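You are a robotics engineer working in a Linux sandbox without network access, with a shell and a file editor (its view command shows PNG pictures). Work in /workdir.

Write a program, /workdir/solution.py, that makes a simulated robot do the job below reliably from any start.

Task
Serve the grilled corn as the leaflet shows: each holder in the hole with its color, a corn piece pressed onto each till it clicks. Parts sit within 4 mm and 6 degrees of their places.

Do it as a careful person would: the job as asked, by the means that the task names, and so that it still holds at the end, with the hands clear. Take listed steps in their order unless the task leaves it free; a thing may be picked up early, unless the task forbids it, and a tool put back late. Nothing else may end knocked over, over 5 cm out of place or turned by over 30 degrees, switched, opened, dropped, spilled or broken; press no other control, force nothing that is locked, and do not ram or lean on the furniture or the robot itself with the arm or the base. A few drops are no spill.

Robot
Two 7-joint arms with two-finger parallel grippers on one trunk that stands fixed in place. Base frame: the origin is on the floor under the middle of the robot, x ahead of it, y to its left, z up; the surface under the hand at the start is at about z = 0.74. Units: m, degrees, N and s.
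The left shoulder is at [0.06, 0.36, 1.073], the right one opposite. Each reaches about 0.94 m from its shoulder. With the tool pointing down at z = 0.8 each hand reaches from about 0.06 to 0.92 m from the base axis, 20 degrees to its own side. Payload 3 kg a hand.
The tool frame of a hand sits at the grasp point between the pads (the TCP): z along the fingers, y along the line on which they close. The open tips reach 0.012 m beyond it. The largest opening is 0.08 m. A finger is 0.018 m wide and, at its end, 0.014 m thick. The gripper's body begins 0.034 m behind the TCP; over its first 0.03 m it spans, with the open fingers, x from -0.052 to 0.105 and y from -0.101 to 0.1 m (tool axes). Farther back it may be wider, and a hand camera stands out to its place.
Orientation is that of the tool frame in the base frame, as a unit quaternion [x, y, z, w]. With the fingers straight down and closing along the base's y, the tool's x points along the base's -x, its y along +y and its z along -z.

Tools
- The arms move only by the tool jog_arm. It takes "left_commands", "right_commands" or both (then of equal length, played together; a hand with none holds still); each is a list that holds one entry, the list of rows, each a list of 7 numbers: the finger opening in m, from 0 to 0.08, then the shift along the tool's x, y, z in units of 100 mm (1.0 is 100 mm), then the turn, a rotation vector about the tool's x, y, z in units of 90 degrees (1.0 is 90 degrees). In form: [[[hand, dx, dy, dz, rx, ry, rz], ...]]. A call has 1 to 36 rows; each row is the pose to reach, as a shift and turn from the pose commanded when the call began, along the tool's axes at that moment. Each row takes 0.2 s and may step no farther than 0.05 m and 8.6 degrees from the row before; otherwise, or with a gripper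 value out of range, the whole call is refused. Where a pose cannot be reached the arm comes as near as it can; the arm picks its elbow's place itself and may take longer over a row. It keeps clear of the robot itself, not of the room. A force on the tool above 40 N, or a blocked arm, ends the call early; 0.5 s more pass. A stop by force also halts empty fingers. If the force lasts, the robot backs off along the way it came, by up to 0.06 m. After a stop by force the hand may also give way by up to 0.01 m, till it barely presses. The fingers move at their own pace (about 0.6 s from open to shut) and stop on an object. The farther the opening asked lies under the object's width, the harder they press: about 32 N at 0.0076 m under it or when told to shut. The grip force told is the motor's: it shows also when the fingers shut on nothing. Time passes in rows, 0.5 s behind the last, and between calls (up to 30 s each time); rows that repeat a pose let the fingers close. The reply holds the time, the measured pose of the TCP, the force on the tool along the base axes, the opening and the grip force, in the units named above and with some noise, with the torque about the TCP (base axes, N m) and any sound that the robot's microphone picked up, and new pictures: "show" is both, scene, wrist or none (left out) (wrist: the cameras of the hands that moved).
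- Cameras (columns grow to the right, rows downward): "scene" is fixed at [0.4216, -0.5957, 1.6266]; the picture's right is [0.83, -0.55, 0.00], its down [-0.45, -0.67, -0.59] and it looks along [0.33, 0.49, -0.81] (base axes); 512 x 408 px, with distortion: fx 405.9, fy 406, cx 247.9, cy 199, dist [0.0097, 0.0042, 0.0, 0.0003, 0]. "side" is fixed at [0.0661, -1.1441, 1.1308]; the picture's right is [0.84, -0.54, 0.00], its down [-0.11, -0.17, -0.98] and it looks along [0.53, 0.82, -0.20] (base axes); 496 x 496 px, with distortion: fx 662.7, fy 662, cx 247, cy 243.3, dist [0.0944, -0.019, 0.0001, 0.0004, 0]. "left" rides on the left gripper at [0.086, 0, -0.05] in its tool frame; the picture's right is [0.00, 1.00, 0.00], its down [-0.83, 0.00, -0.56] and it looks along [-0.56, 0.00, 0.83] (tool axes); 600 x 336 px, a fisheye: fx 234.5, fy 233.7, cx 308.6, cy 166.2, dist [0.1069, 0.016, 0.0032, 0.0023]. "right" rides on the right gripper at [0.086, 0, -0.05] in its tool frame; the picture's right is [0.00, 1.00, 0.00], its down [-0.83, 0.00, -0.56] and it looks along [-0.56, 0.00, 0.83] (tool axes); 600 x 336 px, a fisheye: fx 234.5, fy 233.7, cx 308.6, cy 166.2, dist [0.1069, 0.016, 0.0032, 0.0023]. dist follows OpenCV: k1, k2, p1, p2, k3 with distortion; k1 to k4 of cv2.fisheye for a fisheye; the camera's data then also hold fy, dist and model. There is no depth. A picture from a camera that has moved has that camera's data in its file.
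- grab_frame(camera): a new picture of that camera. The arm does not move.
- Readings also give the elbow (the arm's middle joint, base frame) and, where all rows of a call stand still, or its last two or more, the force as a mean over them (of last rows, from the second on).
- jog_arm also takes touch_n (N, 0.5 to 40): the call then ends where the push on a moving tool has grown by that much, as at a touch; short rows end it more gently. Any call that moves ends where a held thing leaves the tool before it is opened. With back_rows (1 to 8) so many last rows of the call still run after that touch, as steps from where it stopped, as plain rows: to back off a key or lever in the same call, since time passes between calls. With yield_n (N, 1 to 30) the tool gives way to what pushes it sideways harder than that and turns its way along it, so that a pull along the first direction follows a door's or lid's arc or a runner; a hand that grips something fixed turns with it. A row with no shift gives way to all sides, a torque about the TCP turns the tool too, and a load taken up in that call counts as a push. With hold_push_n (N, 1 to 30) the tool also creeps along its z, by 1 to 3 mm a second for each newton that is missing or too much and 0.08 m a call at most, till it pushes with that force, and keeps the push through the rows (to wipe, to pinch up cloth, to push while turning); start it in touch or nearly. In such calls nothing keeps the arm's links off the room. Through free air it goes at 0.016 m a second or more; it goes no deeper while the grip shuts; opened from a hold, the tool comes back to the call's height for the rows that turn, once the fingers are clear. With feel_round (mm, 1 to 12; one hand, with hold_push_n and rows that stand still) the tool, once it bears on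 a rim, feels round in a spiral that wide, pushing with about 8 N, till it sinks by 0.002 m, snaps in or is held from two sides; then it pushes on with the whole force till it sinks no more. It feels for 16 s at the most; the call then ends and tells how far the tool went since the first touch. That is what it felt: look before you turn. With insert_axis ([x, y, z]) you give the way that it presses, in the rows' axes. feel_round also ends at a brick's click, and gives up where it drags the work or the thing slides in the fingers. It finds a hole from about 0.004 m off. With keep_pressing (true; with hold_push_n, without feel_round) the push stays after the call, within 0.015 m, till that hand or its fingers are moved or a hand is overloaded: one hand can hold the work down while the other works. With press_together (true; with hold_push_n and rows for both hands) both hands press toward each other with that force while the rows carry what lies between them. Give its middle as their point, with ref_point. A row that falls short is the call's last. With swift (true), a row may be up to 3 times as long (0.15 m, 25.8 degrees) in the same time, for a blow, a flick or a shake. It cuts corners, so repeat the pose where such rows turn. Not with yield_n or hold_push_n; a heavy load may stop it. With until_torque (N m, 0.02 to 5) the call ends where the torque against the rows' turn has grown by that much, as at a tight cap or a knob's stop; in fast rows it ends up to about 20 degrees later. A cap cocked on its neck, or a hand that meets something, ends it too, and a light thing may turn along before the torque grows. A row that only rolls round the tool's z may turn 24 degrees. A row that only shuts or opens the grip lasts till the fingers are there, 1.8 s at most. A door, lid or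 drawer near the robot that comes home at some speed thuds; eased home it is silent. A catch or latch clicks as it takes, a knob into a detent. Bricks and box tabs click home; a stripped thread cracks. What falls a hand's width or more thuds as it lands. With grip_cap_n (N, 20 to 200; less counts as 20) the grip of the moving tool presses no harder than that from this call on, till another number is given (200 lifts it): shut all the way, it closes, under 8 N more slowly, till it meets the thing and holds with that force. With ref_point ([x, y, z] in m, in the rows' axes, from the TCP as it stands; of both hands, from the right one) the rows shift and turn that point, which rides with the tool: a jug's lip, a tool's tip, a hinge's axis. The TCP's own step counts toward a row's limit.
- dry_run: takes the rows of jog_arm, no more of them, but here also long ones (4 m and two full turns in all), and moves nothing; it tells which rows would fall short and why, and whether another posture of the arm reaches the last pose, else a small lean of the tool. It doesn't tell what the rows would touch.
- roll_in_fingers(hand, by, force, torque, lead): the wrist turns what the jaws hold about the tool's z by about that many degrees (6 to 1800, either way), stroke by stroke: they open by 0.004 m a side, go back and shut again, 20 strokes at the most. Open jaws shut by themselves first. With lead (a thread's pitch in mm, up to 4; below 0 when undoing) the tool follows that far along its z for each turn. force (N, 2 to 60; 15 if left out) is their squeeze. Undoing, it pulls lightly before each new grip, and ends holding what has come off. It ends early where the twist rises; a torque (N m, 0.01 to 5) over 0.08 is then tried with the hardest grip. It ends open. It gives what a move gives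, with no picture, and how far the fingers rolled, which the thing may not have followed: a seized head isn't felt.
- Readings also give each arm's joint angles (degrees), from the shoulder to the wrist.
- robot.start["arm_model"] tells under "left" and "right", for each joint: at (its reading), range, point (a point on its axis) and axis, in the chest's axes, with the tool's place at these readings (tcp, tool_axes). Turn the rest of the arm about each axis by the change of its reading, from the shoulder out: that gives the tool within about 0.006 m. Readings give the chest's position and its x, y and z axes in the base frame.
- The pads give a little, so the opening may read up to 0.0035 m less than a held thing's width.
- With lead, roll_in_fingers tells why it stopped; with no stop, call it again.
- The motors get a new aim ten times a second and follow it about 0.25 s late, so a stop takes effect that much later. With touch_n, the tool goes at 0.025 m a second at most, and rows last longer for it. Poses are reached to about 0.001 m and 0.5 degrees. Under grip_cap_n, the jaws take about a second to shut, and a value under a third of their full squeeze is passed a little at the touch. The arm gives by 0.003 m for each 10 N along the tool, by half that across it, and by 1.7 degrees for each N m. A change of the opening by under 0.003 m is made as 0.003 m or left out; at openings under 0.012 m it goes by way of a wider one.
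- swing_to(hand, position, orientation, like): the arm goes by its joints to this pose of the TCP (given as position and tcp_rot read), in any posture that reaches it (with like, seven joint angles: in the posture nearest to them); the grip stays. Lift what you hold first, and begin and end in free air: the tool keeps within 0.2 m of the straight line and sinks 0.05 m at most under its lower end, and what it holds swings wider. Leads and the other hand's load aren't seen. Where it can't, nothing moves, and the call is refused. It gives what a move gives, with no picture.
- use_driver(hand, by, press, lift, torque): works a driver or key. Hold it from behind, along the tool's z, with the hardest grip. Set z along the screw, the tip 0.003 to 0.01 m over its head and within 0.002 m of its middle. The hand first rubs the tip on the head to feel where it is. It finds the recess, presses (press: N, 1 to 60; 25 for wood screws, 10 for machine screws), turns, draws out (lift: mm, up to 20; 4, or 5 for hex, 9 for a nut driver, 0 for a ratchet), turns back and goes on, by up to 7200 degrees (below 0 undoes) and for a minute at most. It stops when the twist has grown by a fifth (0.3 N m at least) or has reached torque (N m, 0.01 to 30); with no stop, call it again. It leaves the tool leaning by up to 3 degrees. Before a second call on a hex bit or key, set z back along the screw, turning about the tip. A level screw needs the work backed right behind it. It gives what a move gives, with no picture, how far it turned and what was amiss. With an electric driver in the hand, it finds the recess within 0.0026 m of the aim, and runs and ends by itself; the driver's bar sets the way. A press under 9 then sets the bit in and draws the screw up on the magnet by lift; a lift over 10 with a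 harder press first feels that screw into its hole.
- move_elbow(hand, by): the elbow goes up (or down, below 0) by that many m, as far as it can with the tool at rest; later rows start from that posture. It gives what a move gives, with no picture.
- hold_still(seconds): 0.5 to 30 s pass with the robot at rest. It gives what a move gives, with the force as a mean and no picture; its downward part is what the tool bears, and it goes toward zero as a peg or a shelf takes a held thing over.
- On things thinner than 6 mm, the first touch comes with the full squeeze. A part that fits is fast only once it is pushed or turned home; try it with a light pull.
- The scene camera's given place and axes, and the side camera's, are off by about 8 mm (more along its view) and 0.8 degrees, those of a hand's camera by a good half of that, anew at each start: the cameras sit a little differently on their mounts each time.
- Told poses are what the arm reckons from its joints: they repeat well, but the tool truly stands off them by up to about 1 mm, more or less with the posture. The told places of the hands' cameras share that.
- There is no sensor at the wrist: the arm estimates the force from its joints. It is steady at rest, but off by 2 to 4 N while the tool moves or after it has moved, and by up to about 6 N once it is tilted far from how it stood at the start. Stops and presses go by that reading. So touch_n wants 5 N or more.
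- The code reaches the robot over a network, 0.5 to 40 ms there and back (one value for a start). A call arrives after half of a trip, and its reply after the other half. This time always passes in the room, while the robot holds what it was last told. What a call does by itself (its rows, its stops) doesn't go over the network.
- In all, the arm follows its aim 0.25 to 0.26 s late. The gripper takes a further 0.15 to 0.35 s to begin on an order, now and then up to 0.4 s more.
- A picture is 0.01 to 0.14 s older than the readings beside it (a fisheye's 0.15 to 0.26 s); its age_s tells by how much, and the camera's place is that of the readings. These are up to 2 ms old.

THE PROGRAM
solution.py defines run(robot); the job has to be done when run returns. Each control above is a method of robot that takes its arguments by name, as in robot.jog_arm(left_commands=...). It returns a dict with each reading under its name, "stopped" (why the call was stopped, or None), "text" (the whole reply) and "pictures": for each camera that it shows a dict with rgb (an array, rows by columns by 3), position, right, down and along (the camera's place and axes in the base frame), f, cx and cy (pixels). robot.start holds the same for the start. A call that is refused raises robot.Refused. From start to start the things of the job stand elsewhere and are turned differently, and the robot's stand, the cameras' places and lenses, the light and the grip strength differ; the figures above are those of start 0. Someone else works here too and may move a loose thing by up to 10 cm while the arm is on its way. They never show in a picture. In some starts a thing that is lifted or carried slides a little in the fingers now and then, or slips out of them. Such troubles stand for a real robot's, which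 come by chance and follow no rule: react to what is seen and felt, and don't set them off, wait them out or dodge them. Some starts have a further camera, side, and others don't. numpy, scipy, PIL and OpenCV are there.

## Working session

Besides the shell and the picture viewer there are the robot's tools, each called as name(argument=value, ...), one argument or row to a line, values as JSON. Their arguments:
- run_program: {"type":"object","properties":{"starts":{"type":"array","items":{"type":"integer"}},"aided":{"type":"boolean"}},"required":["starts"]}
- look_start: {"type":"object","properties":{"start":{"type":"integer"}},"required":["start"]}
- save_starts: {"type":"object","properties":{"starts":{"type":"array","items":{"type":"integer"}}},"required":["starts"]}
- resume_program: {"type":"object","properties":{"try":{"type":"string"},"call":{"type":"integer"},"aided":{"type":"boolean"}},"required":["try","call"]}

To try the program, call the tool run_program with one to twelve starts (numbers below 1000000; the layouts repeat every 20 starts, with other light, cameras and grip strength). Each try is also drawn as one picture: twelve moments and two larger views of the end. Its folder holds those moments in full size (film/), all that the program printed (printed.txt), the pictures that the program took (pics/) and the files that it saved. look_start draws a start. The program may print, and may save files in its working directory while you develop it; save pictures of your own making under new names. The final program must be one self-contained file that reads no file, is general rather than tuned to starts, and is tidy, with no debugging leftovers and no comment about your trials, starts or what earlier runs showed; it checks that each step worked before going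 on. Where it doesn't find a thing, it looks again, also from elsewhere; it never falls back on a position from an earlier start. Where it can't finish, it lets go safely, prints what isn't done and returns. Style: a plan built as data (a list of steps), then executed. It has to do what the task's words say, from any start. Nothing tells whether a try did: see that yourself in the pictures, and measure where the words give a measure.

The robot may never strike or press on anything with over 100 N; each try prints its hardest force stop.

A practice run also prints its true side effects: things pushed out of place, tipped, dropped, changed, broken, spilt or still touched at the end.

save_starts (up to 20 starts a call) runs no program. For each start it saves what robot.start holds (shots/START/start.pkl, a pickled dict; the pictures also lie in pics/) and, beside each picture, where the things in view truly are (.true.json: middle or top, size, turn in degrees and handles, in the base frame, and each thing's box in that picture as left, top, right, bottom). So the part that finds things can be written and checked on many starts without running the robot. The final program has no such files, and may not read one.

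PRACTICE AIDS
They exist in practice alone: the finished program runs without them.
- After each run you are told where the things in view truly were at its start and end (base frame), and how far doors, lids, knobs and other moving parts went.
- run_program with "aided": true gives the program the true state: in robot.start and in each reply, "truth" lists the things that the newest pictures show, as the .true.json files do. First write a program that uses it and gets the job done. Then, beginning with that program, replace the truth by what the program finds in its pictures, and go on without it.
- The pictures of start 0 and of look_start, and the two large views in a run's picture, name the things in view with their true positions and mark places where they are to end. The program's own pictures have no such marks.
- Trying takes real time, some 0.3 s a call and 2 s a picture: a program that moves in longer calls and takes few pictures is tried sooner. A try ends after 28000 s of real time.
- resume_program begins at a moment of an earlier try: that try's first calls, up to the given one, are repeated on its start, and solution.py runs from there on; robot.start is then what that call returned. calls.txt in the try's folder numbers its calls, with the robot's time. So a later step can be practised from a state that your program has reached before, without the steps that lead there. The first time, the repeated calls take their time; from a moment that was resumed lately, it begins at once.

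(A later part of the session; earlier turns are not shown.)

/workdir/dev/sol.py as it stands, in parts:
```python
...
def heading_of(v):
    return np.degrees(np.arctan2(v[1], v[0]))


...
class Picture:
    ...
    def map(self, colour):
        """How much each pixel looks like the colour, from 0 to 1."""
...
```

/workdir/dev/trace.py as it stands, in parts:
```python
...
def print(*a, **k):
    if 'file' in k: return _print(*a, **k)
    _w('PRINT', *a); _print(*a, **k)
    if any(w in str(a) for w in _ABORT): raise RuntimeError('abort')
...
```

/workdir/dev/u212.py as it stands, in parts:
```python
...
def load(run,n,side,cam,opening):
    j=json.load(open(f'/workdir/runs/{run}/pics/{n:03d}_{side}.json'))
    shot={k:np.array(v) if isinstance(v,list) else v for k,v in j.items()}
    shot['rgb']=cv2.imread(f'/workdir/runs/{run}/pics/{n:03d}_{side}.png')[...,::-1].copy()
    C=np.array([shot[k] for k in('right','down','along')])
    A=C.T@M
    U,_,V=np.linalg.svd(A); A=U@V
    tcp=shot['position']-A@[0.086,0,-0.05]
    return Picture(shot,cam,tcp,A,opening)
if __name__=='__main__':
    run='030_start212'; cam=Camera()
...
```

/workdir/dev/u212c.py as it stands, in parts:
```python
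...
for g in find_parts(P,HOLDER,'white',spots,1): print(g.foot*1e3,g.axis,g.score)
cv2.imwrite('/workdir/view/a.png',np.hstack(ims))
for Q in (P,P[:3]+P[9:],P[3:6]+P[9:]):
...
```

run_program(
  starts=[312,313,314,315,316,317,318,319,320,321,322,323],
)

```text
start 312: the program ran to its end; ended at 575 s after 338 calls; force stops 0; side effects: none; picture: runs/032_start312/film.png
truly, at the start (base frame, m): corn stand middle [0.611, -0.024, 0.763], turned 161.0 degrees; red corn holder middle [0.621, 0.313, 0.801], turned -93.0 degrees; white corn holder middle [0.734, 0.187, 0.801], turned -93.0 degrees; blue corn holder middle [0.614, 0.194, 0.801], turned -93.0 degrees; green corn holder middle [0.741, 0.307, 0.801], turned -93.0 degrees; purple corn holder middle [0.678, 0.25, 0.801], turned -93.0 degrees; grilled corn piece middle [0.728, -0.319, 0.78], turned 89.0 degrees; grilled corn piece middle [0.725, -0.451, 0.78], turned 89.0 degrees; grilled corn piece middle [0.66, -0.383, 0.78], turned 89.0 degrees; grilled corn piece middle [0.596, -0.316, 0.78], turned 89.0 degrees; grilled corn piece middle [0.476, -0.399, 0.764], turned -173.0 degrees; brown prep tray middle [0.66, -0.383, 0.745], turned -91.0 degrees; black prep tray middle [0.678, 0.25, 0.752], turned -93.0 degrees; napkin middle [0.626, -0.684, 0.757], its own corners [[0.604, -0.685, 0.74], [0.558, -0.757, 0.741], [0.653, -0.686, 0.741], [0.661, -0.56, 0.743]], 23% lying open
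truly, at the end (base frame, m): corn stand middle [0.611, -0.024, 0.763], turned 161.0 degrees; red corn holder middle [0.716, -0.088, 0.812], turned -122.0 degrees; white corn holder middle [0.676, -0.02, 0.812], turned -111.0 degrees; blue corn holder middle [0.603, -0.047, 0.812], turned -115.0 degrees; green corn holder middle [0.563, 0.02, 0.812], turned -124.0 degrees; purple corn holder middle [0.489, -0.008, 0.812], turned -123.0 degrees; grilled corn piece middle [0.716, -0.088, 0.865], turned 107.0 degrees; grilled corn piece middle [0.603, -0.047, 0.865], turned 84.0 degrees; grilled corn piece middle [0.563, 0.02, 0.865], turned 128.0 degrees; grilled corn piece middle [0.676, -0.02, 0.865], turned 58.0 degrees; grilled corn piece middle [0.489, -0.008, 0.865], turned 138.0 degrees; napkin middle [0.626, -0.684, 0.757], its own corners [[0.604, -0.685, 0.74], [0.558, -0.757, 0.741], [0.653, -0.686, 0.741], [0.661, -0.56, 0.743]], 23% lying open
fetch: the part slipped out of the fingers
The corn is served.

start 313: the program ran to its end; ended at 491 s after 302 calls; force stops 0; side effects: none; picture: runs/032_start313/film.png
truly, at the start (base frame, m): corn stand middle [0.668, -0.016, 0.763], turned -176.0 degrees; red corn holder middle [0.651, 0.343, 0.801], turned -85.0 degrees; white corn holder middle [0.781, 0.233, 0.801], turned -85.0 degrees; blue corn holder middle [0.661, 0.223, 0.801], turned -85.0 degrees; green corn holder middle [0.771, 0.352, 0.801], turned -85.0 degrees; purple corn holder middle [0.716, 0.288, 0.801], turned -85.0 degrees; grilled corn piece middle [0.793, -0.316, 0.78], turned 90.0 degrees; grilled corn piece middle [0.793, -0.448, 0.78], turned 90.0 degrees; grilled corn piece middle [0.727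, -0.382, 0.78], turned 90.0 degrees; grilled corn piece middle [0.661, -0.316, 0.78], turned 90.0 degrees; grilled corn piece middle [0.534, -0.383, 0.764], turned -9.0 degrees; brown prep tray middle [0.727, -0.382, 0.745], turned -90.0 degrees; black prep tray middle [0.716, 0.288, 0.752], turned -85.0 degrees; napkin middle [0.676, -0.684, 0.757], its own corners [[0.654, -0.685, 0.74], [0.609, -0.757, 0.741], [0.703, -0.686, 0.741], [0.711, -0.56, 0.743]], 23% lying open
truly, at the end (base frame, m): corn stand middle [0.668, -0.016, 0.763], turned -176.0 degrees; red corn holder middle [0.789, -0.033, 0.812], turned -111.0 degrees; white corn holder middle [0.726, 0.013, 0.812], turned -104.0 degrees; blue corn holder middle [0.669, -0.041, 0.812], turned -91.0 degrees; green corn holder middle [0.606, 0.006, 0.812], turned -117.0 degrees; purple corn holder middle [0.549, -0.048, 0.812], turned -89.0 degrees; grilled corn piece middle [0.789, -0.033, 0.865], turned 96.0 degrees; grilled corn piece middle [0.606, 0.006, 0.865], turned 102.0 degrees; grilled corn piece middle [0.669, -0.041, 0.865], turned 120.0 degrees; grilled corn piece middle [0.726, 0.013, 0.865], turned 99.0 degrees; grilled corn piece middle [0.55, -0.048, 0.865], turned -102.0 degrees
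The corn is served.

start 314: the program ran to its end; ended at 510 s after 312 calls; force stops 0; side effects: none; picture: runs/032_start314/film.png
truly, at the start (base frame, m): corn stand middle [0.626, -0.024, 0.763], turned -26.0 degrees; red corn holder middle [0.575, 0.363, 0.801], turned -68.0 degrees; white corn holder middle [0.731, 0.296, 0.801], turned -68.0 degrees; blue corn holder middle [0.62, 0.251, 0.801], turned -68.0 degrees; green corn holder middle [0.687, 0.407, 0.801], turned -68.0 degrees; purple corn holder middle [0.653, 0.329, 0.801], turned -68.0 degrees; grilled corn piece middle [0.738, -0.253, 0.78], turned 92.0 degrees; grilled corn piece middle [0.742, -0.385, 0.78], turned 92.0 degrees; grilled corn piece middle [0.674, -0.321, 0.78], turned 92.0 degrees; grilled corn piece middle [0.606, -0.257, 0.78], turned 92.0 degrees; grilled corn piece middle [0.45, -0.394, 0.764], turned -108.0 degrees; brown prep tray middle [0.674, -0.321, 0.745], turned -88.0 degrees; black prep tray middle [0.653, 0.329, 0.752], turned -68.0 degrees
truly, at the end (base frame, m): corn stand middle [0.626, -0.024, 0.763], turned -26.0 degrees; red corn holder middle [0.528, 0.051, 0.812], turned -101.0 degrees; white corn holder middle [0.561, -0.02, 0.812], turned -101.0 degrees; blue corn holder middle [0.636, -0.001, 0.812], turned -90.0 degrees; green corn holder middle [0.669, -0.072, 0.812], turned -108.0 degrees; purple corn holder middle [0.745, -0.053, 0.812], turned -112.0 degrees; grilled corn piece middle [0.745, -0.053, 0.865], turned 107.0 degrees; grilled corn piece middle [0.528, 0.051, 0.865], turned 136.0 degrees; grilled corn piece middle [0.669, -0.072, 0.865], turned 69.0 degrees; grilled corn piece middle [0.636,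 -0.001, 0.865], turned 112.0 degrees; grilled corn piece middle [0.561, -0.02, 0.865], turned 11.0 degrees; napkin middle [0.626, -0.634, 0.757], its own corners [[0.604, -0.635, 0.74], [0.558, -0.707, 0.741], [0.653, -0.636, 0.741], [0.661, -0.51, 0.743]], 23% lying open
The corn is served.

start 315: the program ran to its end; ended at 705 s after 408 calls; force stops 0; side effects: none; picture: runs/032_start315/film.png
truly, at the start (base frame, m): corn stand middle [0.657, 0.0, 0.763], turned 62.0 degrees; red corn holder middle [0.587, 0.36, 0.801], turned -82.0 degrees; white corn holder middle [0.722, 0.257, 0.801], turned -82.0 degrees; blue corn holder middle [0.603, 0.241, 0.801], turned -82.0 degrees; green corn holder middle [0.706, 0.376, 0.801], turned -82.0 degrees; purple corn holder middle [0.655, 0.309, 0.801], turned -82.0 degrees; grilled corn piece middle [0.731, -0.263, 0.78], turned 87.0 degrees; grilled corn piece middle [0.725, -0.394, 0.78], turned 87.0 degrees; grilled corn piece middle [0.662, -0.325, 0.78], turned 87.0 degrees; grilled corn piece middle [0.599, -0.256, 0.78], turned 87.0 degrees; grilled corn piece middle [0.573, -0.366, 0.768], turned -99.0 degrees; brown prep tray middle [0.662, -0.325, 0.745], turned -93.0 degrees; black prep tray middle [0.655, 0.309, 0.752], turned -82.0 degrees; napkin middle [0.626, -0.634, 0.757], its own corners [[0.604, -0.635, 0.74], [0.559, -0.707, 0.741], [0.653, -0.636, 0.741], [0.661, -0.51, 0.743]], 23% lying open
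truly, at the end (base frame, m): corn stand middle [0.657, 0.0, 0.763], turned 62.0 degrees; red corn holder middle [0.578, -0.094, 0.812], turned -124.0 degrees; white corn holder middle [0.651, -0.065, 0.812], turned -110.0 degrees; blue corn holder middle [0.635, 0.012, 0.812], turned -101.0 degrees; green corn holder middle [0.708, 0.041, 0.812], turned -107.0 degrees; purple corn holder middle [0.692, 0.117, 0.812], turned -98.0 degrees; grilled corn piece middle [0.692, 0.117, 0.865], turned 101.0 degrees; grilled corn piece middle [0.651, -0.065, 0.865], turned 157.0 degrees; grilled corn piece middle [0.635, 0.012, 0.865], turned 117.0 degrees; grilled corn piece middle [0.708, 0.041, 0.865], turned 137.0 degrees; grilled corn piece middle [0.578, -0.094, 0.865], turned 46.0 degrees; napkin middle [0.626, -0.634, 0.757], its own corners [[0.604, -0.635, 0.74], [0.559, -0.707, 0.741], [0.653, -0.636, 0.741], [0.661, -0.51, 0.743]], 23% lying open
fetch: the part slid in the fingers and was put back
deliver: the part slipped out of the fingers
fetch: the part slipped out of the fingers
The corn is served.

start 316: the program ran to its end; ended at 580 s after 346 calls; force stops 0; side effects: none; picture: runs/032_start316/film.png
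truly, at the start (base frame, m): corn stand middle [0.599, -0.009, 0.763], turned -2.0 degrees; red corn holder middle [0.594, 0.329, 0.801], turned -76.0 degrees; white corn holder middle [0.739, 0.24, 0.801], turned -76.0 degrees; blue corn holder middle [0.622, 0.212, 0.801], turned -76.0 degrees; green corn holder middle [0.711, 0.357, 0.801], turned -76.0 degrees; purple corn holder middle [0.666, 0.285, 0.801], turned -76.0 degrees; grilled corn piece middle [0.717, -0.276, 0.78], turned 82.0 degrees; grilled corn piece middle [0.698, -0.407, 0.78], turned 82.0 degrees; grilled corn piece middle [0.642, -0.332, 0.78], turned 82.0 degrees; grilled corn piece middle [0.587, -0.257, 0.78], turned 82.0 degrees; grilled corn piece middle [0.548, -0.387, 0.768], turned -70.0 degrees; black prep tray middle [0.666, 0.285, 0.752], turned -76.0 degrees; brown prep tray middle [0.642, -0.332, 0.745], turned -98.0 degrees
truly, at the end (base frame, m): corn stand middle [0.599, -0.009, 0.763], turned -2.0 degrees; red corn holder middle [0.48, 0.021, 0.812], turned -112.0 degrees; white corn holder middle [0.538, -0.031, 0.812], turned -91.0 degrees; blue corn holder middle [0.6, 0.015, 0.812], turned -94.0 degrees; green corn holder middle [0.658, -0.036, 0.812], turned -94.0 degrees; purple corn holder middle [0.721, 0.011, 0.812], turned -97.0 degrees; grilled corn piece middle [0.721, 0.011, 0.865], turned 104.0 degrees; grilled corn piece middle [0.538, -0.031, 0.865], turned 120.0 degrees; grilled corn piece middle [0.6, 0.015, 0.865], turned 84.0 degrees; grilled corn piece middle [0.658, -0.036, 0.865], turned 114.0 degrees; grilled corn piece middle [0.48, 0.021, 0.865], turned 25.0 degrees; napkin middle [0.626, -0.634, 0.757], its own corners [[0.604, -0.635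, 0.74], [0.559, -0.707, 0.741], [0.653, -0.636, 0.741], [0.661, -0.51, 0.743]], 23% lying open
fetch: the part slipped out of the fingers
The corn is served.

start 317: the program ran to its end; ended at 611 s after 351 calls; force stops 0; side effects: none; picture: runs/032_start317/film.png
truly, at the start (base frame, m): corn stand middle [0.696, -0.066, 0.763], turned 87.0 degrees; red corn holder middle [0.662, 0.334, 0.801], turned -85.0 degrees; white corn holder middle [0.792, 0.226, 0.801], turned -85.0 degrees; blue corn holder middle [0.673, 0.215, 0.801], turned -85.0 degrees; green corn holder middle [0.781, 0.345, 0.801], turned -85.0 degrees; purple corn holder middle [0.727, 0.28, 0.801], turned -85.0 degrees; grilled corn piece middle [0.787, -0.335, 0.78], turned 89.0 degrees; grilled corn piece middle [0.785, -0.467, 0.78], turned 89.0 degrees; grilled corn piece middle [0.72, -0.4, 0.78], turned 89.0 degrees; grilled corn piece middle [0.655, -0.333, 0.78], turned 89.0 degrees; grilled corn piece middle [0.557, -0.34, 0.764], turned 114.0 degrees; black prep tray middle [0.727, 0.28, 0.752], turned -85.0 degrees
truly, at the end (base frame, m): corn stand middle [0.696, -0.066, 0.763], turned 87.0 degrees; red corn holder middle [0.666, -0.185, 0.812], turned -110.0 degrees; white corn holder middle [0.718, -0.127, 0.812], turned -112.0 degrees; blue corn holder middle [0.671, -0.064, 0.812], turned -75.0 degrees; green corn holder middle [0.724, -0.007, 0.812], turned -112.0 degrees; purple corn holder middle [0.677, 0.055, 0.812], turned -104.0 degrees; grilled corn piece middle [0.724, -0.007, 0.865], turned 115.0 degrees; grilled corn piece middle [0.671, -0.064, 0.865], turned -176.0 degrees; grilled corn piece middle [0.718, -0.127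, 0.865], turned 111.0 degrees; grilled corn piece middle [0.677, 0.055, 0.865], turned 173.0 degrees; grilled corn piece middle [0.666, -0.185, 0.865], turned -170.0 degrees
fetch: the corn part is not between the fingers
The corn is served.

start 318: the program ran to its end; ended at 532 s after 320 calls; force stops 0; side effects: none; picture: runs/032_start318/film.png
truly, at the start (base frame, m): corn stand middle [0.673, 0.02, 0.763], turned 37.0 degrees; red corn holder middle [0.628, 0.415, 0.801], turned -66.0 degrees; white corn holder middle [0.786, 0.353, 0.801], turned -66.0 degrees; blue corn holder middle [0.676, 0.305, 0.801], turned -66.0 degrees; green corn holder middle [0.738, 0.463, 0.801], turned -66.0 degrees; purple corn holder middle [0.707, 0.384, 0.801], turned -66.0 degrees; grilled corn piece middle [0.769, -0.195, 0.78], turned 95.0 degrees; grilled corn piece middle [0.78, -0.327, 0.78], turned 95.0 degrees; grilled corn piece middle [0.709, -0.266, 0.78], turned 95.0 degrees; grilled corn piece middle [0.638, -0.206, 0.78], turned 95.0 degrees; grilled corn piece middle [0.641, -0.302, 0.768], turned -100.0 degrees; black prep tray middle [0.707, 0.384, 0.752], turned -66.0 degrees; brown prep tray middle [0.709, -0.266, 0.745], turned -85.0 degrees
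truly, at the end (base frame, m): corn stand middle [0.673, 0.02, 0.763], turned 37.0 degrees; red corn holder middle [0.562, -0.032, 0.812], turned -110.0 degrees; white corn holder middle [0.64, -0.036, 0.812], turned -100.0 degrees; blue corn holder middle [0.658, 0.04, 0.812], turned -104.0 degrees; green corn holder middle [0.736, 0.036, 0.812], turned -110.0 degrees; purple corn holder middle [0.755, 0.111, 0.812], turned -133.0 degrees; grilled corn piece middle [0.755, 0.111, 0.865], turned -169.0 degrees; grilled corn piece middle [0.64, -0.036, 0.865], turned 121.0 degrees; grilled corn piece middle [0.658, 0.04, 0.865], turned 119.0 degrees; grilled corn piece middle [0.736, 0.036, 0.865], turned 156.0 degrees; grilled corn piece middle [0.561, -0.032, 0.865], turned 49.0 degrees; napkin middle [0.676, -0.584, 0.757], its own corners [[0.654, -0.585, 0.74], [0.608, -0.657, 0.741], [0.703, -0.586, 0.741], [0.711, -0.46, 0.743]], 23% lying open
deliver: the holder did not go into the hole
The corn is served.

start 319: the program ran to its end; ended at 540 s after 324 calls; force stops 0; side effects: none; picture: runs/032_start319/film.png
truly, at the start (base frame, m): corn stand middle [0.62, 0.061, 0.763], turned -169.0 degrees; red corn holder middle [0.583, 0.46, 0.801], turned -80.0 degrees; white corn holder middle [0.723, 0.364, 0.801], turned -80.0 degrees; blue corn holder middle [0.605, 0.342, 0.801], turned -80.0 degrees; green corn holder middle [0.701, 0.482, 0.801], turned -80.0 degrees; purple corn holder middle [0.653, 0.412, 0.801], turned -80.0 degrees; grilled corn piece middle [0.727, -0.185, 0.78], turned 77.0 degrees; grilled corn piece middle [0.697, -0.313, 0.78], turned 77.0 degrees; grilled corn piece middle [0.648, -0.234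, 0.78], turned 77.0 degrees; grilled corn piece middle [0.598, -0.155, 0.78], turned 77.0 degrees; grilled corn piece middle [0.56, -0.268, 0.768], turned 57.0 degrees; brown prep tray middle [0.648, -0.234, 0.745], turned -103.0 degrees; black prep tray middle [0.653, 0.412, 0.752], turned -80.0 degrees; corn leaflet middle [0.917, 0.077, 0.873], turned -90.0 degrees
truly, at the end (base frame, m): corn stand middle [0.62, 0.061, 0.763], turned -169.0 degrees; red corn holder middle [0.742, 0.06, 0.812], turned -115.0 degrees; white corn holder middle [0.674, 0.098, 0.812], turned -103.0 degrees; blue corn holder middle [0.625, 0.037, 0.812], turned -78.0 degrees; green corn holder middle [0.556, 0.074, 0.812], turned -121.0 degrees; purple corn holder middle [0.507, 0.013, 0.812], turned -153.0 degrees; grilled corn piece middle [0.742, 0.06, 0.865], turned 94.0 degrees; grilled corn piece middle [0.556, 0.074, 0.865], turned 85.0 degrees; grilled corn piece middle [0.625, 0.037, 0.865], turned 114.0 degrees; grilled corn piece middle [0.674, 0.098, 0.865], turned 97.0 degrees; grilled corn piece middle [0.507, 0.013, 0.865], turned -160.0 degrees; napkin middle [0.626, -0.534, 0.757], its own corners [[0.604, -0.535, 0.74], [0.558, -0.607, 0.741], [0.653, -0.536, 0.741], [0.661, -0.41, 0.743]], 23% lying open; black prep tray middle [0.653, 0.411, 0.752], turned -80.0 degrees
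The corn is served.

start 320: the program ran to its end; ended at 505 s after 309 calls; force stops 0; side effects: none; picture: runs/032_start320/film.png
truly, at the start (base frame, m): corn stand middle [0.703, -0.05, 0.763], turned 55.0 degrees; red corn holder middle [0.649, 0.356, 0.801], turned -88.0 degrees; white corn holder middle [0.774, 0.241, 0.801], turned -88.0 degrees; blue corn holder middle [0.654, 0.236, 0.801], turned -88.0 degrees; green corn holder middle [0.768, 0.361, 0.801], turned -88.0 degrees; purple corn holder middle [0.711, 0.298, 0.801], turned -88.0 degrees; grilled corn piece middle [0.784, -0.324, 0.78], turned 90.0 degrees; grilled corn piece middle [0.784, -0.456, 0.78], turned 90.0 degrees; grilled corn piece middle [0.718, -0.39, 0.78], turned 90.0 degrees; grilled corn piece middle [0.652, -0.324, 0.78], turned 90.0 degrees; grilled corn piece middle [0.523, -0.376, 0.764], turned 70.0 degrees; black prep tray middle [0.711, 0.298, 0.752], turned -88.0 degrees; brown prep tray middle [0.718, -0.39, 0.745], turned -90.0 degrees; corn leaflet middle [0.967, -0.106, 0.873], turned -89.0 degrees
truly, at the end (base frame, m): corn stand middle [0.703, -0.05, 0.763], turned 55.0 degrees; red corn holder middle [0.614, -0.135, 0.812], turned -128.0 degrees; white corn holder middle [0.69, -0.113, 0.812], turned -100.0 degrees; blue corn holder middle [0.683, -0.035, 0.812], turned -109.0 degrees; green corn holder middle [0.758, -0.015, 0.812], turned -146.0 degrees; purple corn holder middle [0.751, 0.063, 0.812], turned -105.0 degrees; grilled corn piece middle [0.751, 0.063, 0.865], turned 104.0 degrees; grilled corn piece middle [0.69, -0.113, 0.865], turned 149.0 degrees; grilled corn piece middle [0.683, -0.035, 0.865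], turned 120.0 degrees; grilled corn piece middle [0.758, -0.015, 0.865], turned 142.0 degrees; grilled corn piece middle [0.614, -0.135, 0.865], turned -98.0 degrees
The corn is served.

start 321: the program ran to its end; ended at 997 s after 525 calls; force stops 0; side effects: none; picture: runs/032_start321/film.png
truly, at the start (base frame, m): corn stand middle [0.631, 0.002, 0.763], turned 169.0 degrees; red corn holder middle [0.621, 0.44, 0.801], turned -98.0 degrees; white corn holder middle [0.723, 0.304, 0.801], turned -98.0 degrees; blue corn holder middle [0.604, 0.321, 0.801], turned -98.0 degrees; green corn holder middle [0.74, 0.423, 0.801], turned -98.0 degrees; purple corn holder middle [0.672, 0.372, 0.801], turned -98.0 degrees; grilled corn piece middle [0.739, -0.197, 0.78], turned 87.0 degrees; grilled corn piece middle [0.731, -0.329, 0.78], turned 87.0 degrees; grilled corn piece middle [0.669, -0.259, 0.78], turned 87.0 degrees; grilled corn piece middle [0.607, -0.189, 0.78], turned 87.0 degrees; grilled corn piece middle [0.593, -0.34, 0.768], turned 145.0 degrees; brown prep tray middle [0.669, -0.259, 0.745], turned -93.0 degrees; black prep tray middle [0.672, 0.372, 0.752], turned -98.0 degrees; napkin middle [0.626, -0.534, 0.757], its own corners [[0.604, -0.535, 0.74], [0.559, -0.607, 0.741], [0.653, -0.536, 0.741], [0.661, -0.41, 0.743]], 23% lying open; corn leaflet middle [0.913, 0.08, 0.873], turned -90.0 degrees
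truly, at the end (base frame, m): corn stand middle [0.631, 0.002, 0.763], turned 169.0 degrees; red corn holder middle [0.646, 0.181, 0.751], turned -94.0 degrees; white corn holder middle [0.694, 0.016, 0.812], turned -122.0 degrees; blue corn holder middle [0.626, -0.022, 0.812], turned -128.0 degrees; green corn holder middle [0.576, 0.038, 0.812], turned -136.0 degrees; purple corn holder middle [0.508, -0.001, 0.812], turned -123.0 degrees; grilled corn piece middle [0.694, 0.016, 0.865], turned 104.0 degrees; grilled corn piece middle [0.508, -0.001, 0.865], turned 114.0 degrees; grilled corn piece middle [0.576, 0.038, 0.865], turned 69.0 degrees; grilled corn piece middle [0.626, -0.022, 0.865], turned 115.0 degrees; grilled corn piece middle [0.593, -0.34, 0.768], turned -123.0 degrees; napkin middle [0.626, -0.534, 0.757], its own corners [[0.604, -0.535, 0.74], [0.559, -0.607, 0.741], [0.653, -0.536, 0.741], [0.661, -0.41, 0.743]], 23% lying open; black prep tray middle [0.672, 0.372, 0.752], turned -98.0 degrees
truly, parts that move: pink mailer right front ear turns from 90 (shut) to 0 (open) degrees: -0 at the start, -0 to -0 on the way, -0 at the end; pink mailer front wall turns from 90 (shut) to 0 (open) degrees: 0 at the start, 0 to 0 on the way, 0 at the end; pink mailer left front ear turns from 90 (shut) to 0 (open) degrees: -0 at the start, -0 to -0 on the way, -0 at the end
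deliver: the part slipped out of the fingers
deliver: the place for the part is not where it was
look again: the right arm falls short of a pose
deliver: the place for the part is not where it was
deliver: the place for the part is not where it was
deliver: the place for the part is not where it was
look again: the right arm falls short of a pose
fetch: no way was found to the red hole
fetch: no way was found to the red hole
fetch: no way was found to the red hole
fetch: no way was found to the red hole
fetch: no way was found to the red hole
fetch: no way was found to the red hole
fetch: no way was found to the red hole
fetch: the part slipped out of the fingers
Not done: the red holder is not in its hole; no corn piece is on the red holder

start 322: the program ran to its end; ended at 511 s after 311 calls; force stops 0; side effects: none; picture: runs/032_start322/film.png
truly, at the start (base frame, m): corn stand middle [0.619, -0.008, 0.763], turned -169.0 degrees; red corn holder middle [0.616, 0.4, 0.801], turned -92.0 degrees; white corn holder middle [0.732, 0.276, 0.801], turned -92.0 degrees; blue corn holder middle [0.612, 0.28, 0.801], turned -92.0 degrees; green corn holder middle [0.736, 0.396, 0.801], turned -92.0 degrees; purple corn holder middle [0.674, 0.338, 0.801], turned -92.0 degrees; grilled corn piece middle [0.739, -0.243, 0.78], turned 84.0 degrees; grilled corn piece middle [0.725, -0.374, 0.78], turned 84.0 degrees; grilled corn piece middle [0.666, -0.302, 0.78], turned 84.0 degrees; grilled corn piece middle [0.608, -0.229, 0.78], turned 84.0 degrees; grilled corn piece middle [0.608, -0.373, 0.768], turned -60.0 degrees; brown prep tray middle [0.666, -0.302, 0.745], turned -96.0 degrees; black prep tray middle [0.674, 0.338,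 0.752], turned -92.0 degrees
truly, at the end (base frame, m): corn stand middle [0.619, -0.008, 0.763], turned -169.0 degrees; red corn holder middle [0.742, -0.009, 0.812], turned -125.0 degrees; white corn holder middle [0.673, 0.029, 0.812], turned -113.0 degrees; blue corn holder middle [0.624, -0.033, 0.812], turned -89.0 degrees; green corn holder middle [0.555, 0.006, 0.812], turned -97.0 degrees; purple corn holder middle [0.506, -0.055, 0.812], turned -133.0 degrees; grilled corn piece middle [0.742, -0.009, 0.865], turned 102.0 degrees; grilled corn piece middle [0.555, 0.006, 0.865], turned 109.0 degrees; grilled corn piece middle [0.624, -0.033, 0.865], turned 108.0 degrees; grilled corn piece middle [0.673, 0.029, 0.865], turned 102.0 degrees; grilled corn piece middle [0.506, -0.055, 0.865], turned -79.0 degrees; napkin middle [0.626, -0.634, 0.757], its own corners [[0.604, -0.635, 0.74], [0.559, -0.707, 0.741], [0.653, -0.636, 0.741], [0.661, -0.51, 0.743]], 23% lying open
The corn is served.

start 323: the program ran to its end; ended at 523 s after 312 calls; force stops 0; side effects: none; picture: runs/032_start323/film.png
truly, at the start (base frame, m): corn stand middle [0.623, 0.031, 0.763], turned 77.0 degrees; red corn holder middle [0.569, 0.4, 0.801], turned -76.0 degrees; white corn holder middle [0.714, 0.313, 0.801], turned -76.0 degrees; blue corn holder middle [0.598, 0.284, 0.801], turned -76.0 degrees; green corn holder middle [0.685, 0.429, 0.801], turned -76.0 degrees; purple corn holder middle [0.642, 0.356, 0.801], turned -76.0 degrees; grilled corn piece middle [0.745, -0.231, 0.78], turned 88.0 degrees; grilled corn piece middle [0.74, -0.363, 0.78], turned 88.0 degrees; grilled corn piece middle [0.677, -0.294, 0.78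], turned 88.0 degrees; grilled corn piece middle [0.613, -0.226, 0.78], turned 88.0 degrees; grilled corn piece middle [0.459, -0.244, 0.764], turned 163.0 degrees; black prep tray middle [0.642, 0.356, 0.752], turned -76.0 degrees; brown prep tray middle [0.677, -0.294, 0.745], turned -92.0 degrees; corn leaflet middle [0.906, 0.073, 0.873], turned -92.0 degrees
truly, at the end (base frame, m): corn stand middle [0.623, 0.031, 0.763], turned 77.0 degrees; red corn holder middle [0.573, -0.081, 0.812], turned -107.0 degrees; white corn holder middle [0.635, -0.033, 0.812], turned -106.0 degrees; blue corn holder middle [0.599, 0.036, 0.812], turned -84.0 degrees; green corn holder middle [0.661, 0.084, 0.812], turned -107.0 degrees; purple corn holder middle [0.625, 0.154, 0.812], turned -96.0 degrees; grilled corn piece middle [0.661, 0.084, 0.865], turned 142.0 degrees; grilled corn piece middle [0.635, -0.033, 0.865], turned 163.0 degrees; grilled corn piece middle [0.599, 0.036, 0.865], turned 118.0 degrees; grilled corn piece middle [0.625, 0.154, 0.865], turned 117.0 degrees; grilled corn piece middle [0.573, -0.081, 0.865], turned -149.0 degrees; napkin middle [0.626, -0.584, 0.757], its own corners [[0.604, -0.585, 0.74], [0.558, -0.657, 0.741], [0.653, -0.586, 0.741], [0.661, -0.46, 0.743]], 23% lying open; black prep tray middle [0.642, 0.356, 0.752], turned -76.0 degrees
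The corn is served.
```

View /workdir/runs/032_start321/film.png

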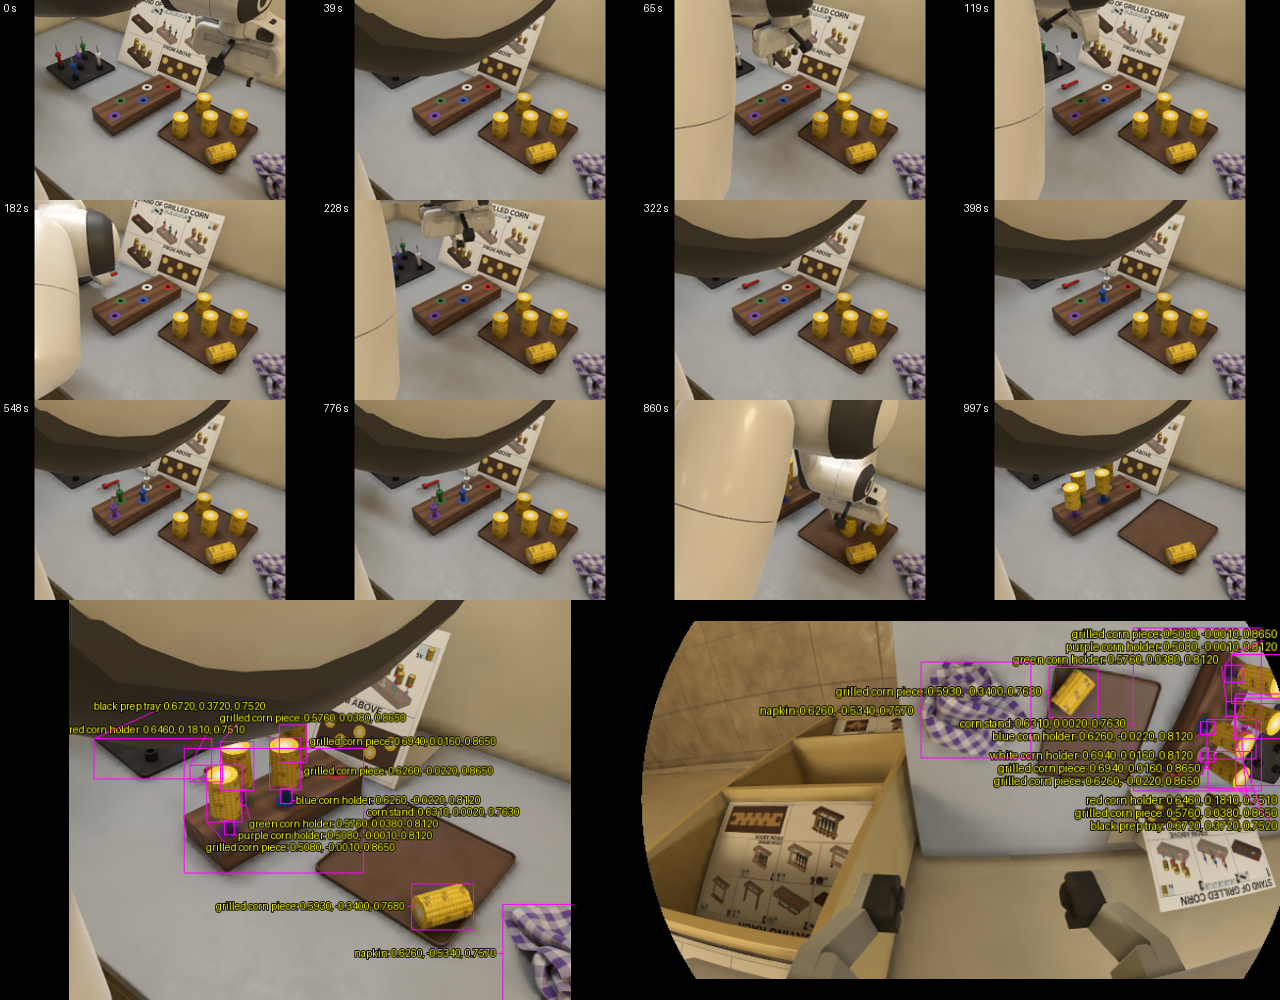

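```bash
cd /workdir/dev; cat > ul.py <<'E'
from u212 import *
import glob
def poses(run):
    out=[]
    for f in sorted(glob.glob(f'/workdir/runs/{run}/pics/*.json')):
        n,side=os.path.basename(f)[:-5].split('_')[:2]
        if n=='000': continue
        j=json.load(open(f)); C=np.array([j[k] for k in('right','down','along')]); U,_,V=np.linalg.svd(C.T@M); A=U@V
        out.append((int(n),side,j['position']-A@[0.086,0,-0.05],heading_of(A[:,1])-90,np.degrees(np.arctan2(A[2,0],-A[2,2]))))
    return out
def sheet(run,ns,cols=3,scale=1):
    ims=[]
    for n in ns:
        f=glob.glob(f'/workdir/runs/{run}/pics/{n:03d}_*.png')[0]; im=cv2.resize(cv2.imread(f),None,fx=scale,fy=scale); cv2.putText(im,os.path.basename(f)[:-4],(5,20),0,.7,(0,255,255),2); ims.append(im)
    while len(ims)%cols: ims.append(ims[0]*0)
    cv2.imwrite('/workdir/view/a.png',np.vstack([np.hstack(ims[i:i+cols]) for i in range(0,len(ims),cols)]))
if __name__=='__main__':
    if sys.argv[2]=='list':
        print('; '.join('%d%s %d,%d,%d y%d p%d'%(n,s[0],*(t*1e3),y,p) for n,s,t,y,p in poses(sys.argv[1]) if int(sys.argv[3])<=n<=int(sys.argv[4])))
    else: sheet(sys.argv[1],list(map(int,sys.argv[4:])),int(sys.argv[2]),float(sys.argv[3]))
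E
python3 ul.py 032_start321 list 50 330
```

```text
50r 619,-37,971 y81 p0; 57l 612,437,903 y7 p-8; 61l 621,439,834 y7 p-8; 65l 622,438,873 y7 p-8; 73r 584,22,1019 y-23 p0; 76r 602,-38,1021 y56 p0; 79r 679,-440,1020 y0 p0; 81r 659,-139,1030 y0 p9; 83r 500,-220,1031 y0 p14; 87l 679,440,1020 y0 p0; 89l 660,139,1030 y0 p10; 92l 501,219,1031 y0 p14; 100r 584,186,822 y-6 p-20; 103r 608,185,757 y-8 p-20; 107r 608,185,796 y-8 p-20; 112r 741,-43,931 y-215 p64; 120r 584,22,1020 y-23 p0; 124r 603,-39,1020 y56 p0; 128r 741,-42,931 y-215 p64; 132r 584,22,1020 y-23 p0; 136r 602,-39,1021 y55 p0; 139r 608,185,802 y-8 p-20; 152r 585,189,822 y-8 p-20; 155r 609,187,756 y-8 p-20; 159r 609,186,796 y-8 p-20; 165r 741,-43,930 y-215 p64; 171r 584,22,1021 y-23 p0; 174r 603,-38,1021 y55 p0; 178r 741,-43,930 y-215 p65; 187r 610,187,801 y-8 p-20; 200l 723,302,902 y-4 p0; 203l 723,302,832 y-5 p0; 206l 723,302,872 y-5 p0; 210l 694,14,928 y-28 p0; 221l 694,14,918 y-28 p0; 224l 605,319,903 y-4 p0; 228l 605,319,832 y-4 p0; 231l 604,319,872 y-4 p0; 236l 626,-22,928 y-33 p0; 247l 626,-23,918 y-34 p0; 250l 740,420,901 y5 p0; 255l 741,422,832 y5 p0; 258l 740,422,872 y5 p0; 264l 576,37,929 y-32 p0; 275l 576,37,918 y-32 p0; 278l 673,370,901 y0 p0; 281l 672,371,832 y1 p0; 284l 672,371,871 y1 p0; 289l 508,0,927 y-23 p0; 297l 507,0,917 y-23 p0; 303r 585,23,1022 y-23 p0; 305r 602,-39,1021 y56 p0; 308r 580,-439,1051 y0 p15; 311r 760,-219,1021 y0 p0; 313r 480,-20,1052 y0 p10; 319l 581,439,1050 y0 p14; 321l 760,220,1020 y0 p0; 323l 480,19,1050 y0 p9; 329r 585,23,1021 y-23 p0
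```

```bash
cd /workdir/dev; python3 ul.py 032_start321 3 1 107 112 128 120 165 178; sed -n 108,135p ../runs/032_start321/calls.txt | tr '\n' ';'
```

```text
108 225.3 s swing_to;109 228.3 s jog_arm;110 229.1 s jog_arm;111 234.0 s jog_arm;112 235.5 s jog_arm;113 236.2 s jog_arm;114 237.0 s jog_arm;115 238.3 s jog_arm;116 239.0 s jog_arm;117 239.8 s jog_arm;118 243.2 s jog_arm;119 244.6 s jog_arm;120 245.7 s jog_arm;121 247.1 s jog_arm;122 248.1 s jog_arm;123 249.0 s jog_arm;124 250.1 s jog_arm;125 250.8 s jog_arm;126 251.8 s jog_arm;127 254.9 s jog_arm;128 255.6 s jog_arm;129 257.0 s jog_arm;130 257.9 s jog_arm;131 258.6 s jog_arm;132 260.2 s jog_arm;133 265.5 s jog_arm;134 266.4 s jog_arm;135 267.5 s swing_to;
```

View /workdir/view/a.png

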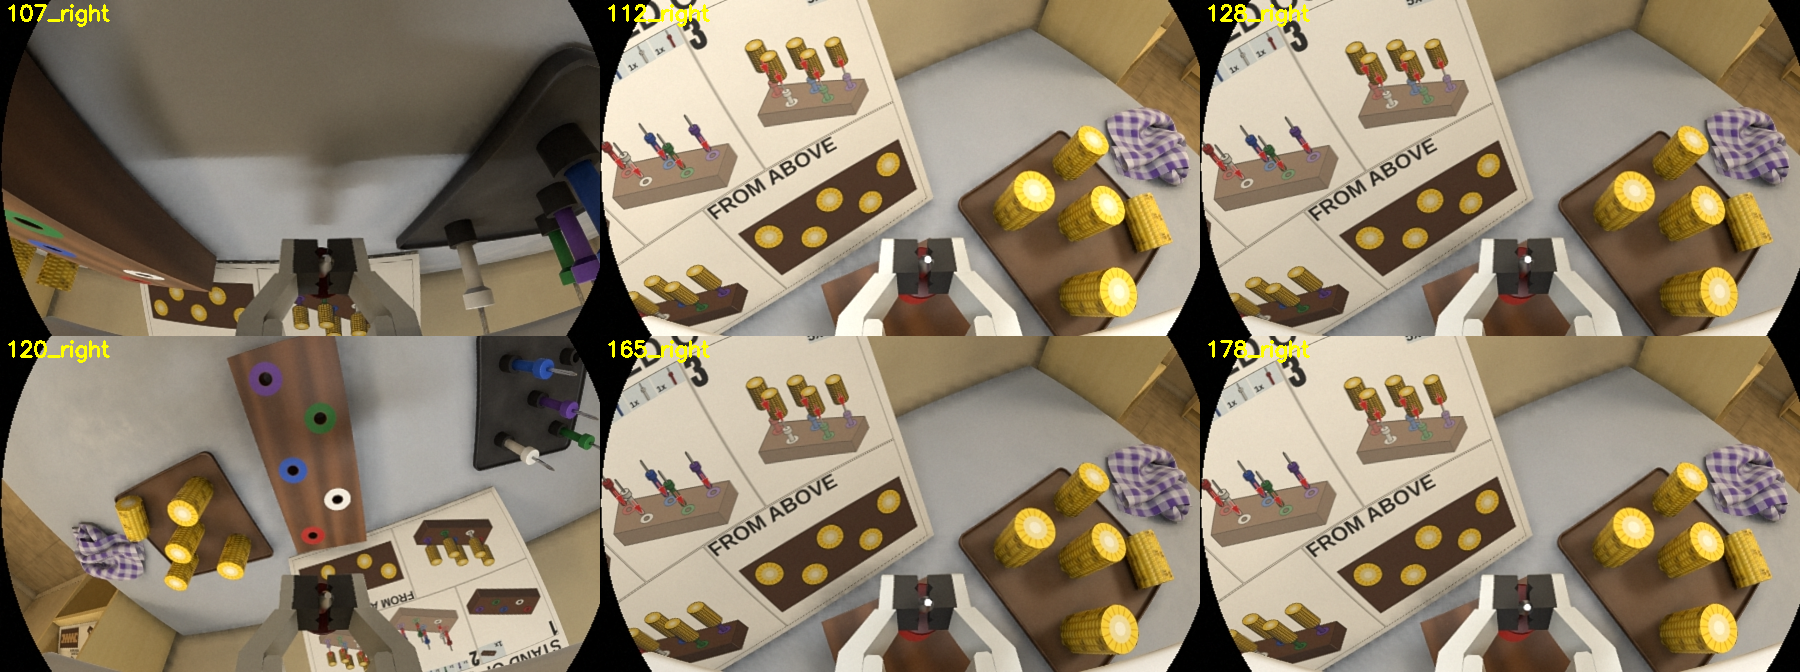

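```bash
cd /workdir; grep -h TRANSFER runs/0[12]*/trace.txt | grep -v " corn " | awk '{print $7, $9, $13, $14, ($NF=="lying"?"lying":"")}' | awk '{print $1,$2,$5}' | sort | uniq -c | sort -rn | head; grep -H TRANSFER runs/0[12]*/trace.txt | grep -v " corn " | grep -E "lean (65|-41|90|-90|-110)" | cut -c6-140 | tail -40; cat dev/t11.py
```

```text
    456 0 yaw 
     57 -8 yaw 
     22 65 yaw 
     15 -14 yaw 
      7 -90 yaw lying
      6 90 yaw lying
      4 -42 yaw 
      1 -20 yaw 
021_start1/trace.txt:  266 #145 TRANSFER left green lean 65 pick yaw -122 pitch -20 -> green [577.2  37.  812.4] 
021_start1/trace.txt:  338 #176 TRANSFER left green lean 65 pick yaw -122 pitch -20 -> green [577.2  37.1 812.4] 
021_start1/trace.txt:  407 #208 TRANSFER left green lean 65 pick yaw -122 pitch -20 -> green [577.2  37.1 812.4] 
021_start1/trace.txt:  470 #238 TRANSFER left green lean 90 pick yaw -122 pitch 5 -> None [609.  210.  751.3] lying
021_start1/trace.txt:  515 #261 TRANSFER right green lean 65 pick yaw 0 pitch -20 -> green [577.3  37.2 812.4] 
021_start1/trace.txt:  579 #292 TRANSFER right green lean 65 pick yaw -3 pitch -20 -> green [577.3  37.  812.4] 
021_start1/trace.txt:  638 #321 TRANSFER right green lean 65 pick yaw -3 pitch -20 -> green [577.2  37.2 812.4] 
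021_start1/trace.txt:  687 #350 TRANSFER right green lean 65 pick yaw -3 pitch -20 -> green [577.2  37.2 812.4] 
021_start1/trace.txt:  749 #380 TRANSFER right green lean 65 pick yaw -3 pitch -20 -> green [577.3  37.3 812.4] 
021_start1/trace.txt:  808 #407 TRANSFER right green lean 65 pick yaw -3 pitch -20 -> green [576.9  36.4 812.4] 
021_start1/trace.txt:  865 #436 TRANSFER left green lean 90 pick yaw -3 pitch 5 -> None [666.3 216.3 751.3] lying
021_start1/trace.txt:  902 #460 TRANSFER left green lean 65 pick yaw 45 pitch -20 -> green [577.2  37.1 812.4] 
021_start1/trace.txt:  950 #490 TRANSFER left green lean 65 pick yaw 47 pitch -20 -> green [577.2  37.3 812.4] 
021_start1/trace.txt: 1007 #519 TRANSFER left green lean 65 pick yaw 47 pitch -20 -> green [577.3  37.  812.4] 
021_start7/trace.txt:  235 #123 TRANSFER left blue lean 65 pick yaw -78 pitch -20 -> blue [ 610.7 -122.2  812.7] 
021_start7/trace.txt:  306 #155 TRANSFER left blue lean 65 pick yaw -79 pitch -20 -> blue [ 610.9 -122.3  812.7] 
021_start7/trace.txt:  375 #186 TRANSFER left blue lean 65 pick yaw -79 pitch -20 -> blue [ 611.  -122.3  812.7] 
021_start7/trace.txt:  440 #218 TRANSFER left blue lean 90 pick yaw -78 pitch 5 -> None [609.   90.  751.3] lying
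021_start7/trace.txt:  481 #240 TRANSFER right blue lean 65 pick yaw 0 pitch -20 -> blue [ 610.7 -122.4  812.7] 
021_start7/trace.txt:  540 #272 TRANSFER right blue lean 65 pick yaw 1 pitch -20 -> blue [ 610.8 -122.2  812.7] 
021_start7/trace.txt:  605 #303 TRANSFER right blue lean 65 pick yaw -0 pitch -20 -> blue [ 610.9 -122.2  812.7] 
021_start7/trace.txt:  705 #363 TRANSFER right blue lean 90 pick yaw -0 pitch 5 -> None [546.3  96.3 751.3] lying
021_start7/trace.txt:  741 #385 TRANSFER right blue lean 65 pick yaw 45 pitch -20 -> blue [ 610.9 -122.2  812.7] 
021_start7/trace.txt:  786 #414 TRANSFER right blue lean 90 pick yaw 38 pitch 5 -> None [546.3  96.3 751.3] lying
021_start7/trace.txt:  821 #434 TRANSFER right blue lean 65 pick yaw 45 pitch -20 -> blue [ 610.8 -122.   812.7] 
021_start7/trace.txt:  871 #464 TRANSFER right blue lean 65 pick yaw 45 pitch -20 -> blue [ 610.7 -122.1  812.7] 
023_start12/trace.txt:  577 #524 TRANSFER left red lean -90 pick yaw -21 pitch 3 -> None [621.  420.  751.3] lying
023_start12/trace.txt:  623 #543 TRANSFER left red lean 65 pick yaw -180 pitch -20 -> red [715.9 -88.1 811.9] 
023_start15/trace.txt: 1053 #636 TRANSFER right purple lean -90 pick yaw -6 pitch -5 -> None [510.  141.  751.3] lying
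023_start15/trace.txt: 1145 #668 TRANSFER right purple lean -90 pick yaw -6 pitch -5 -> None [510.  141.  751.3] lying
023_start15/trace.txt: 1234 #701 TRANSFER right purple lean -90 pick yaw -6 pitch -5 -> None [510.  141.  751.3] lying
023_start15/trace.txt: 1319 #732 TRANSFER left purple lean -90 pick yaw -6 pitch -5 -> None [473.7  83.7 751.3] lying
023_start15/trace.txt: 1401 #762 TRANSFER left purple lean -90 pick yaw -6 pitch -5 -> None [473.7  83.7 751.3] lying
023_start15/trace.txt: 1487 #795 TRANSFER left purple lean -90 pick yaw -6 pitch -5 -> None [473.7  83.7 751.3] lying
023_start15/trace.txt: 1564 #826 TRANSFER right purple lean 90 pick yaw 174 pitch 5 -> None [510.  159.  751.3] lying
from ev import *
import json
def job_for(s):
    class R: start=pickle.load(open(f'../shots/{s}/start.pkl','rb'))
    T={}
    for f in glob.glob(f'../shots/{s}/pics/*.true.json'):
        J=json.load(open(f)); J=J if isinstance(J,list) else J.get('things',J)
        for t in J: T[(t['name'],tuple(t['centre']))]=t
    T=list(T.values()); job=Job(R)
    t=[t for t in T if 'stand' in t['name']][0]; job.stand=Stand(at_height(t['centre'],STAND_TOP),t['yaw'],COLOURS)
    for t in T:
        c=np.array(t['centre'])
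        if 'holder' in t['name']: job.loose.append(Part(HOLDER,t['name'].split()[0],c-.057*UP,UP,.9))
        if 'piece' in t['name']: job.loose.append(Part(CORN,'corn',*resting(CORN,c,None if c[2]>.772 else t['yaw']),.9,True))
    job.bare[:]=1; job.flat[:]=1
    for t in T:
        if 'tray' in t['name'] or 'stand' in t['name'] or 'napkin' in t['name']:
            loc=(job.grid-t['centre'])@turn(UP,t.get('yaw',0)); h=(.155,.06) if 'stand' in t['name'] else (.11,.11)
            job.bare[(abs(loc[...,0])<h[0])&(abs(loc[...,1])<h[1])]=0
    job.bare[job.grid[...,0]<.33]=0
    return job
def play(job,shape,hole):
    out=''
    for _ in range(5):
        t0=time.time()
        try: t=job.choose(shape,hole)
        except Trouble as e: return out+' FAIL'
        pl=t.place
        out+=f" {t.arm.side[0]}{t.grip.lean}({t.pick.yaw:.0f}>{pl.yaw:.0f})"+('' if time.time()-t0<5 else '[%.0fs]'%(time.time()-t0)); job.loose.remove(t.part)
        if t.hole==hole: job.done[shape].add(hole); return out+';'
        job.loose.append(replace(t.goal,end_known=True))
    return out+' LOOP'
if __name__=='__main__':
  for s in map(int,sys.argv[1:]):
    job=job_for(s); o=''; n=[sum(p.shape is x for p in job.loose) for x in (HOLDER,CORN)]
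    for shape,holes in [(sh,job.holes_for(sh)) for sh in (HOLDER,CORN)]:
        for h in holes: o+=play(job,shape,h)
        o+=' |'
    print(s,' '.join(x for x in o.replace('|','').split(';') if x.count('(')>1),flush=True)
```

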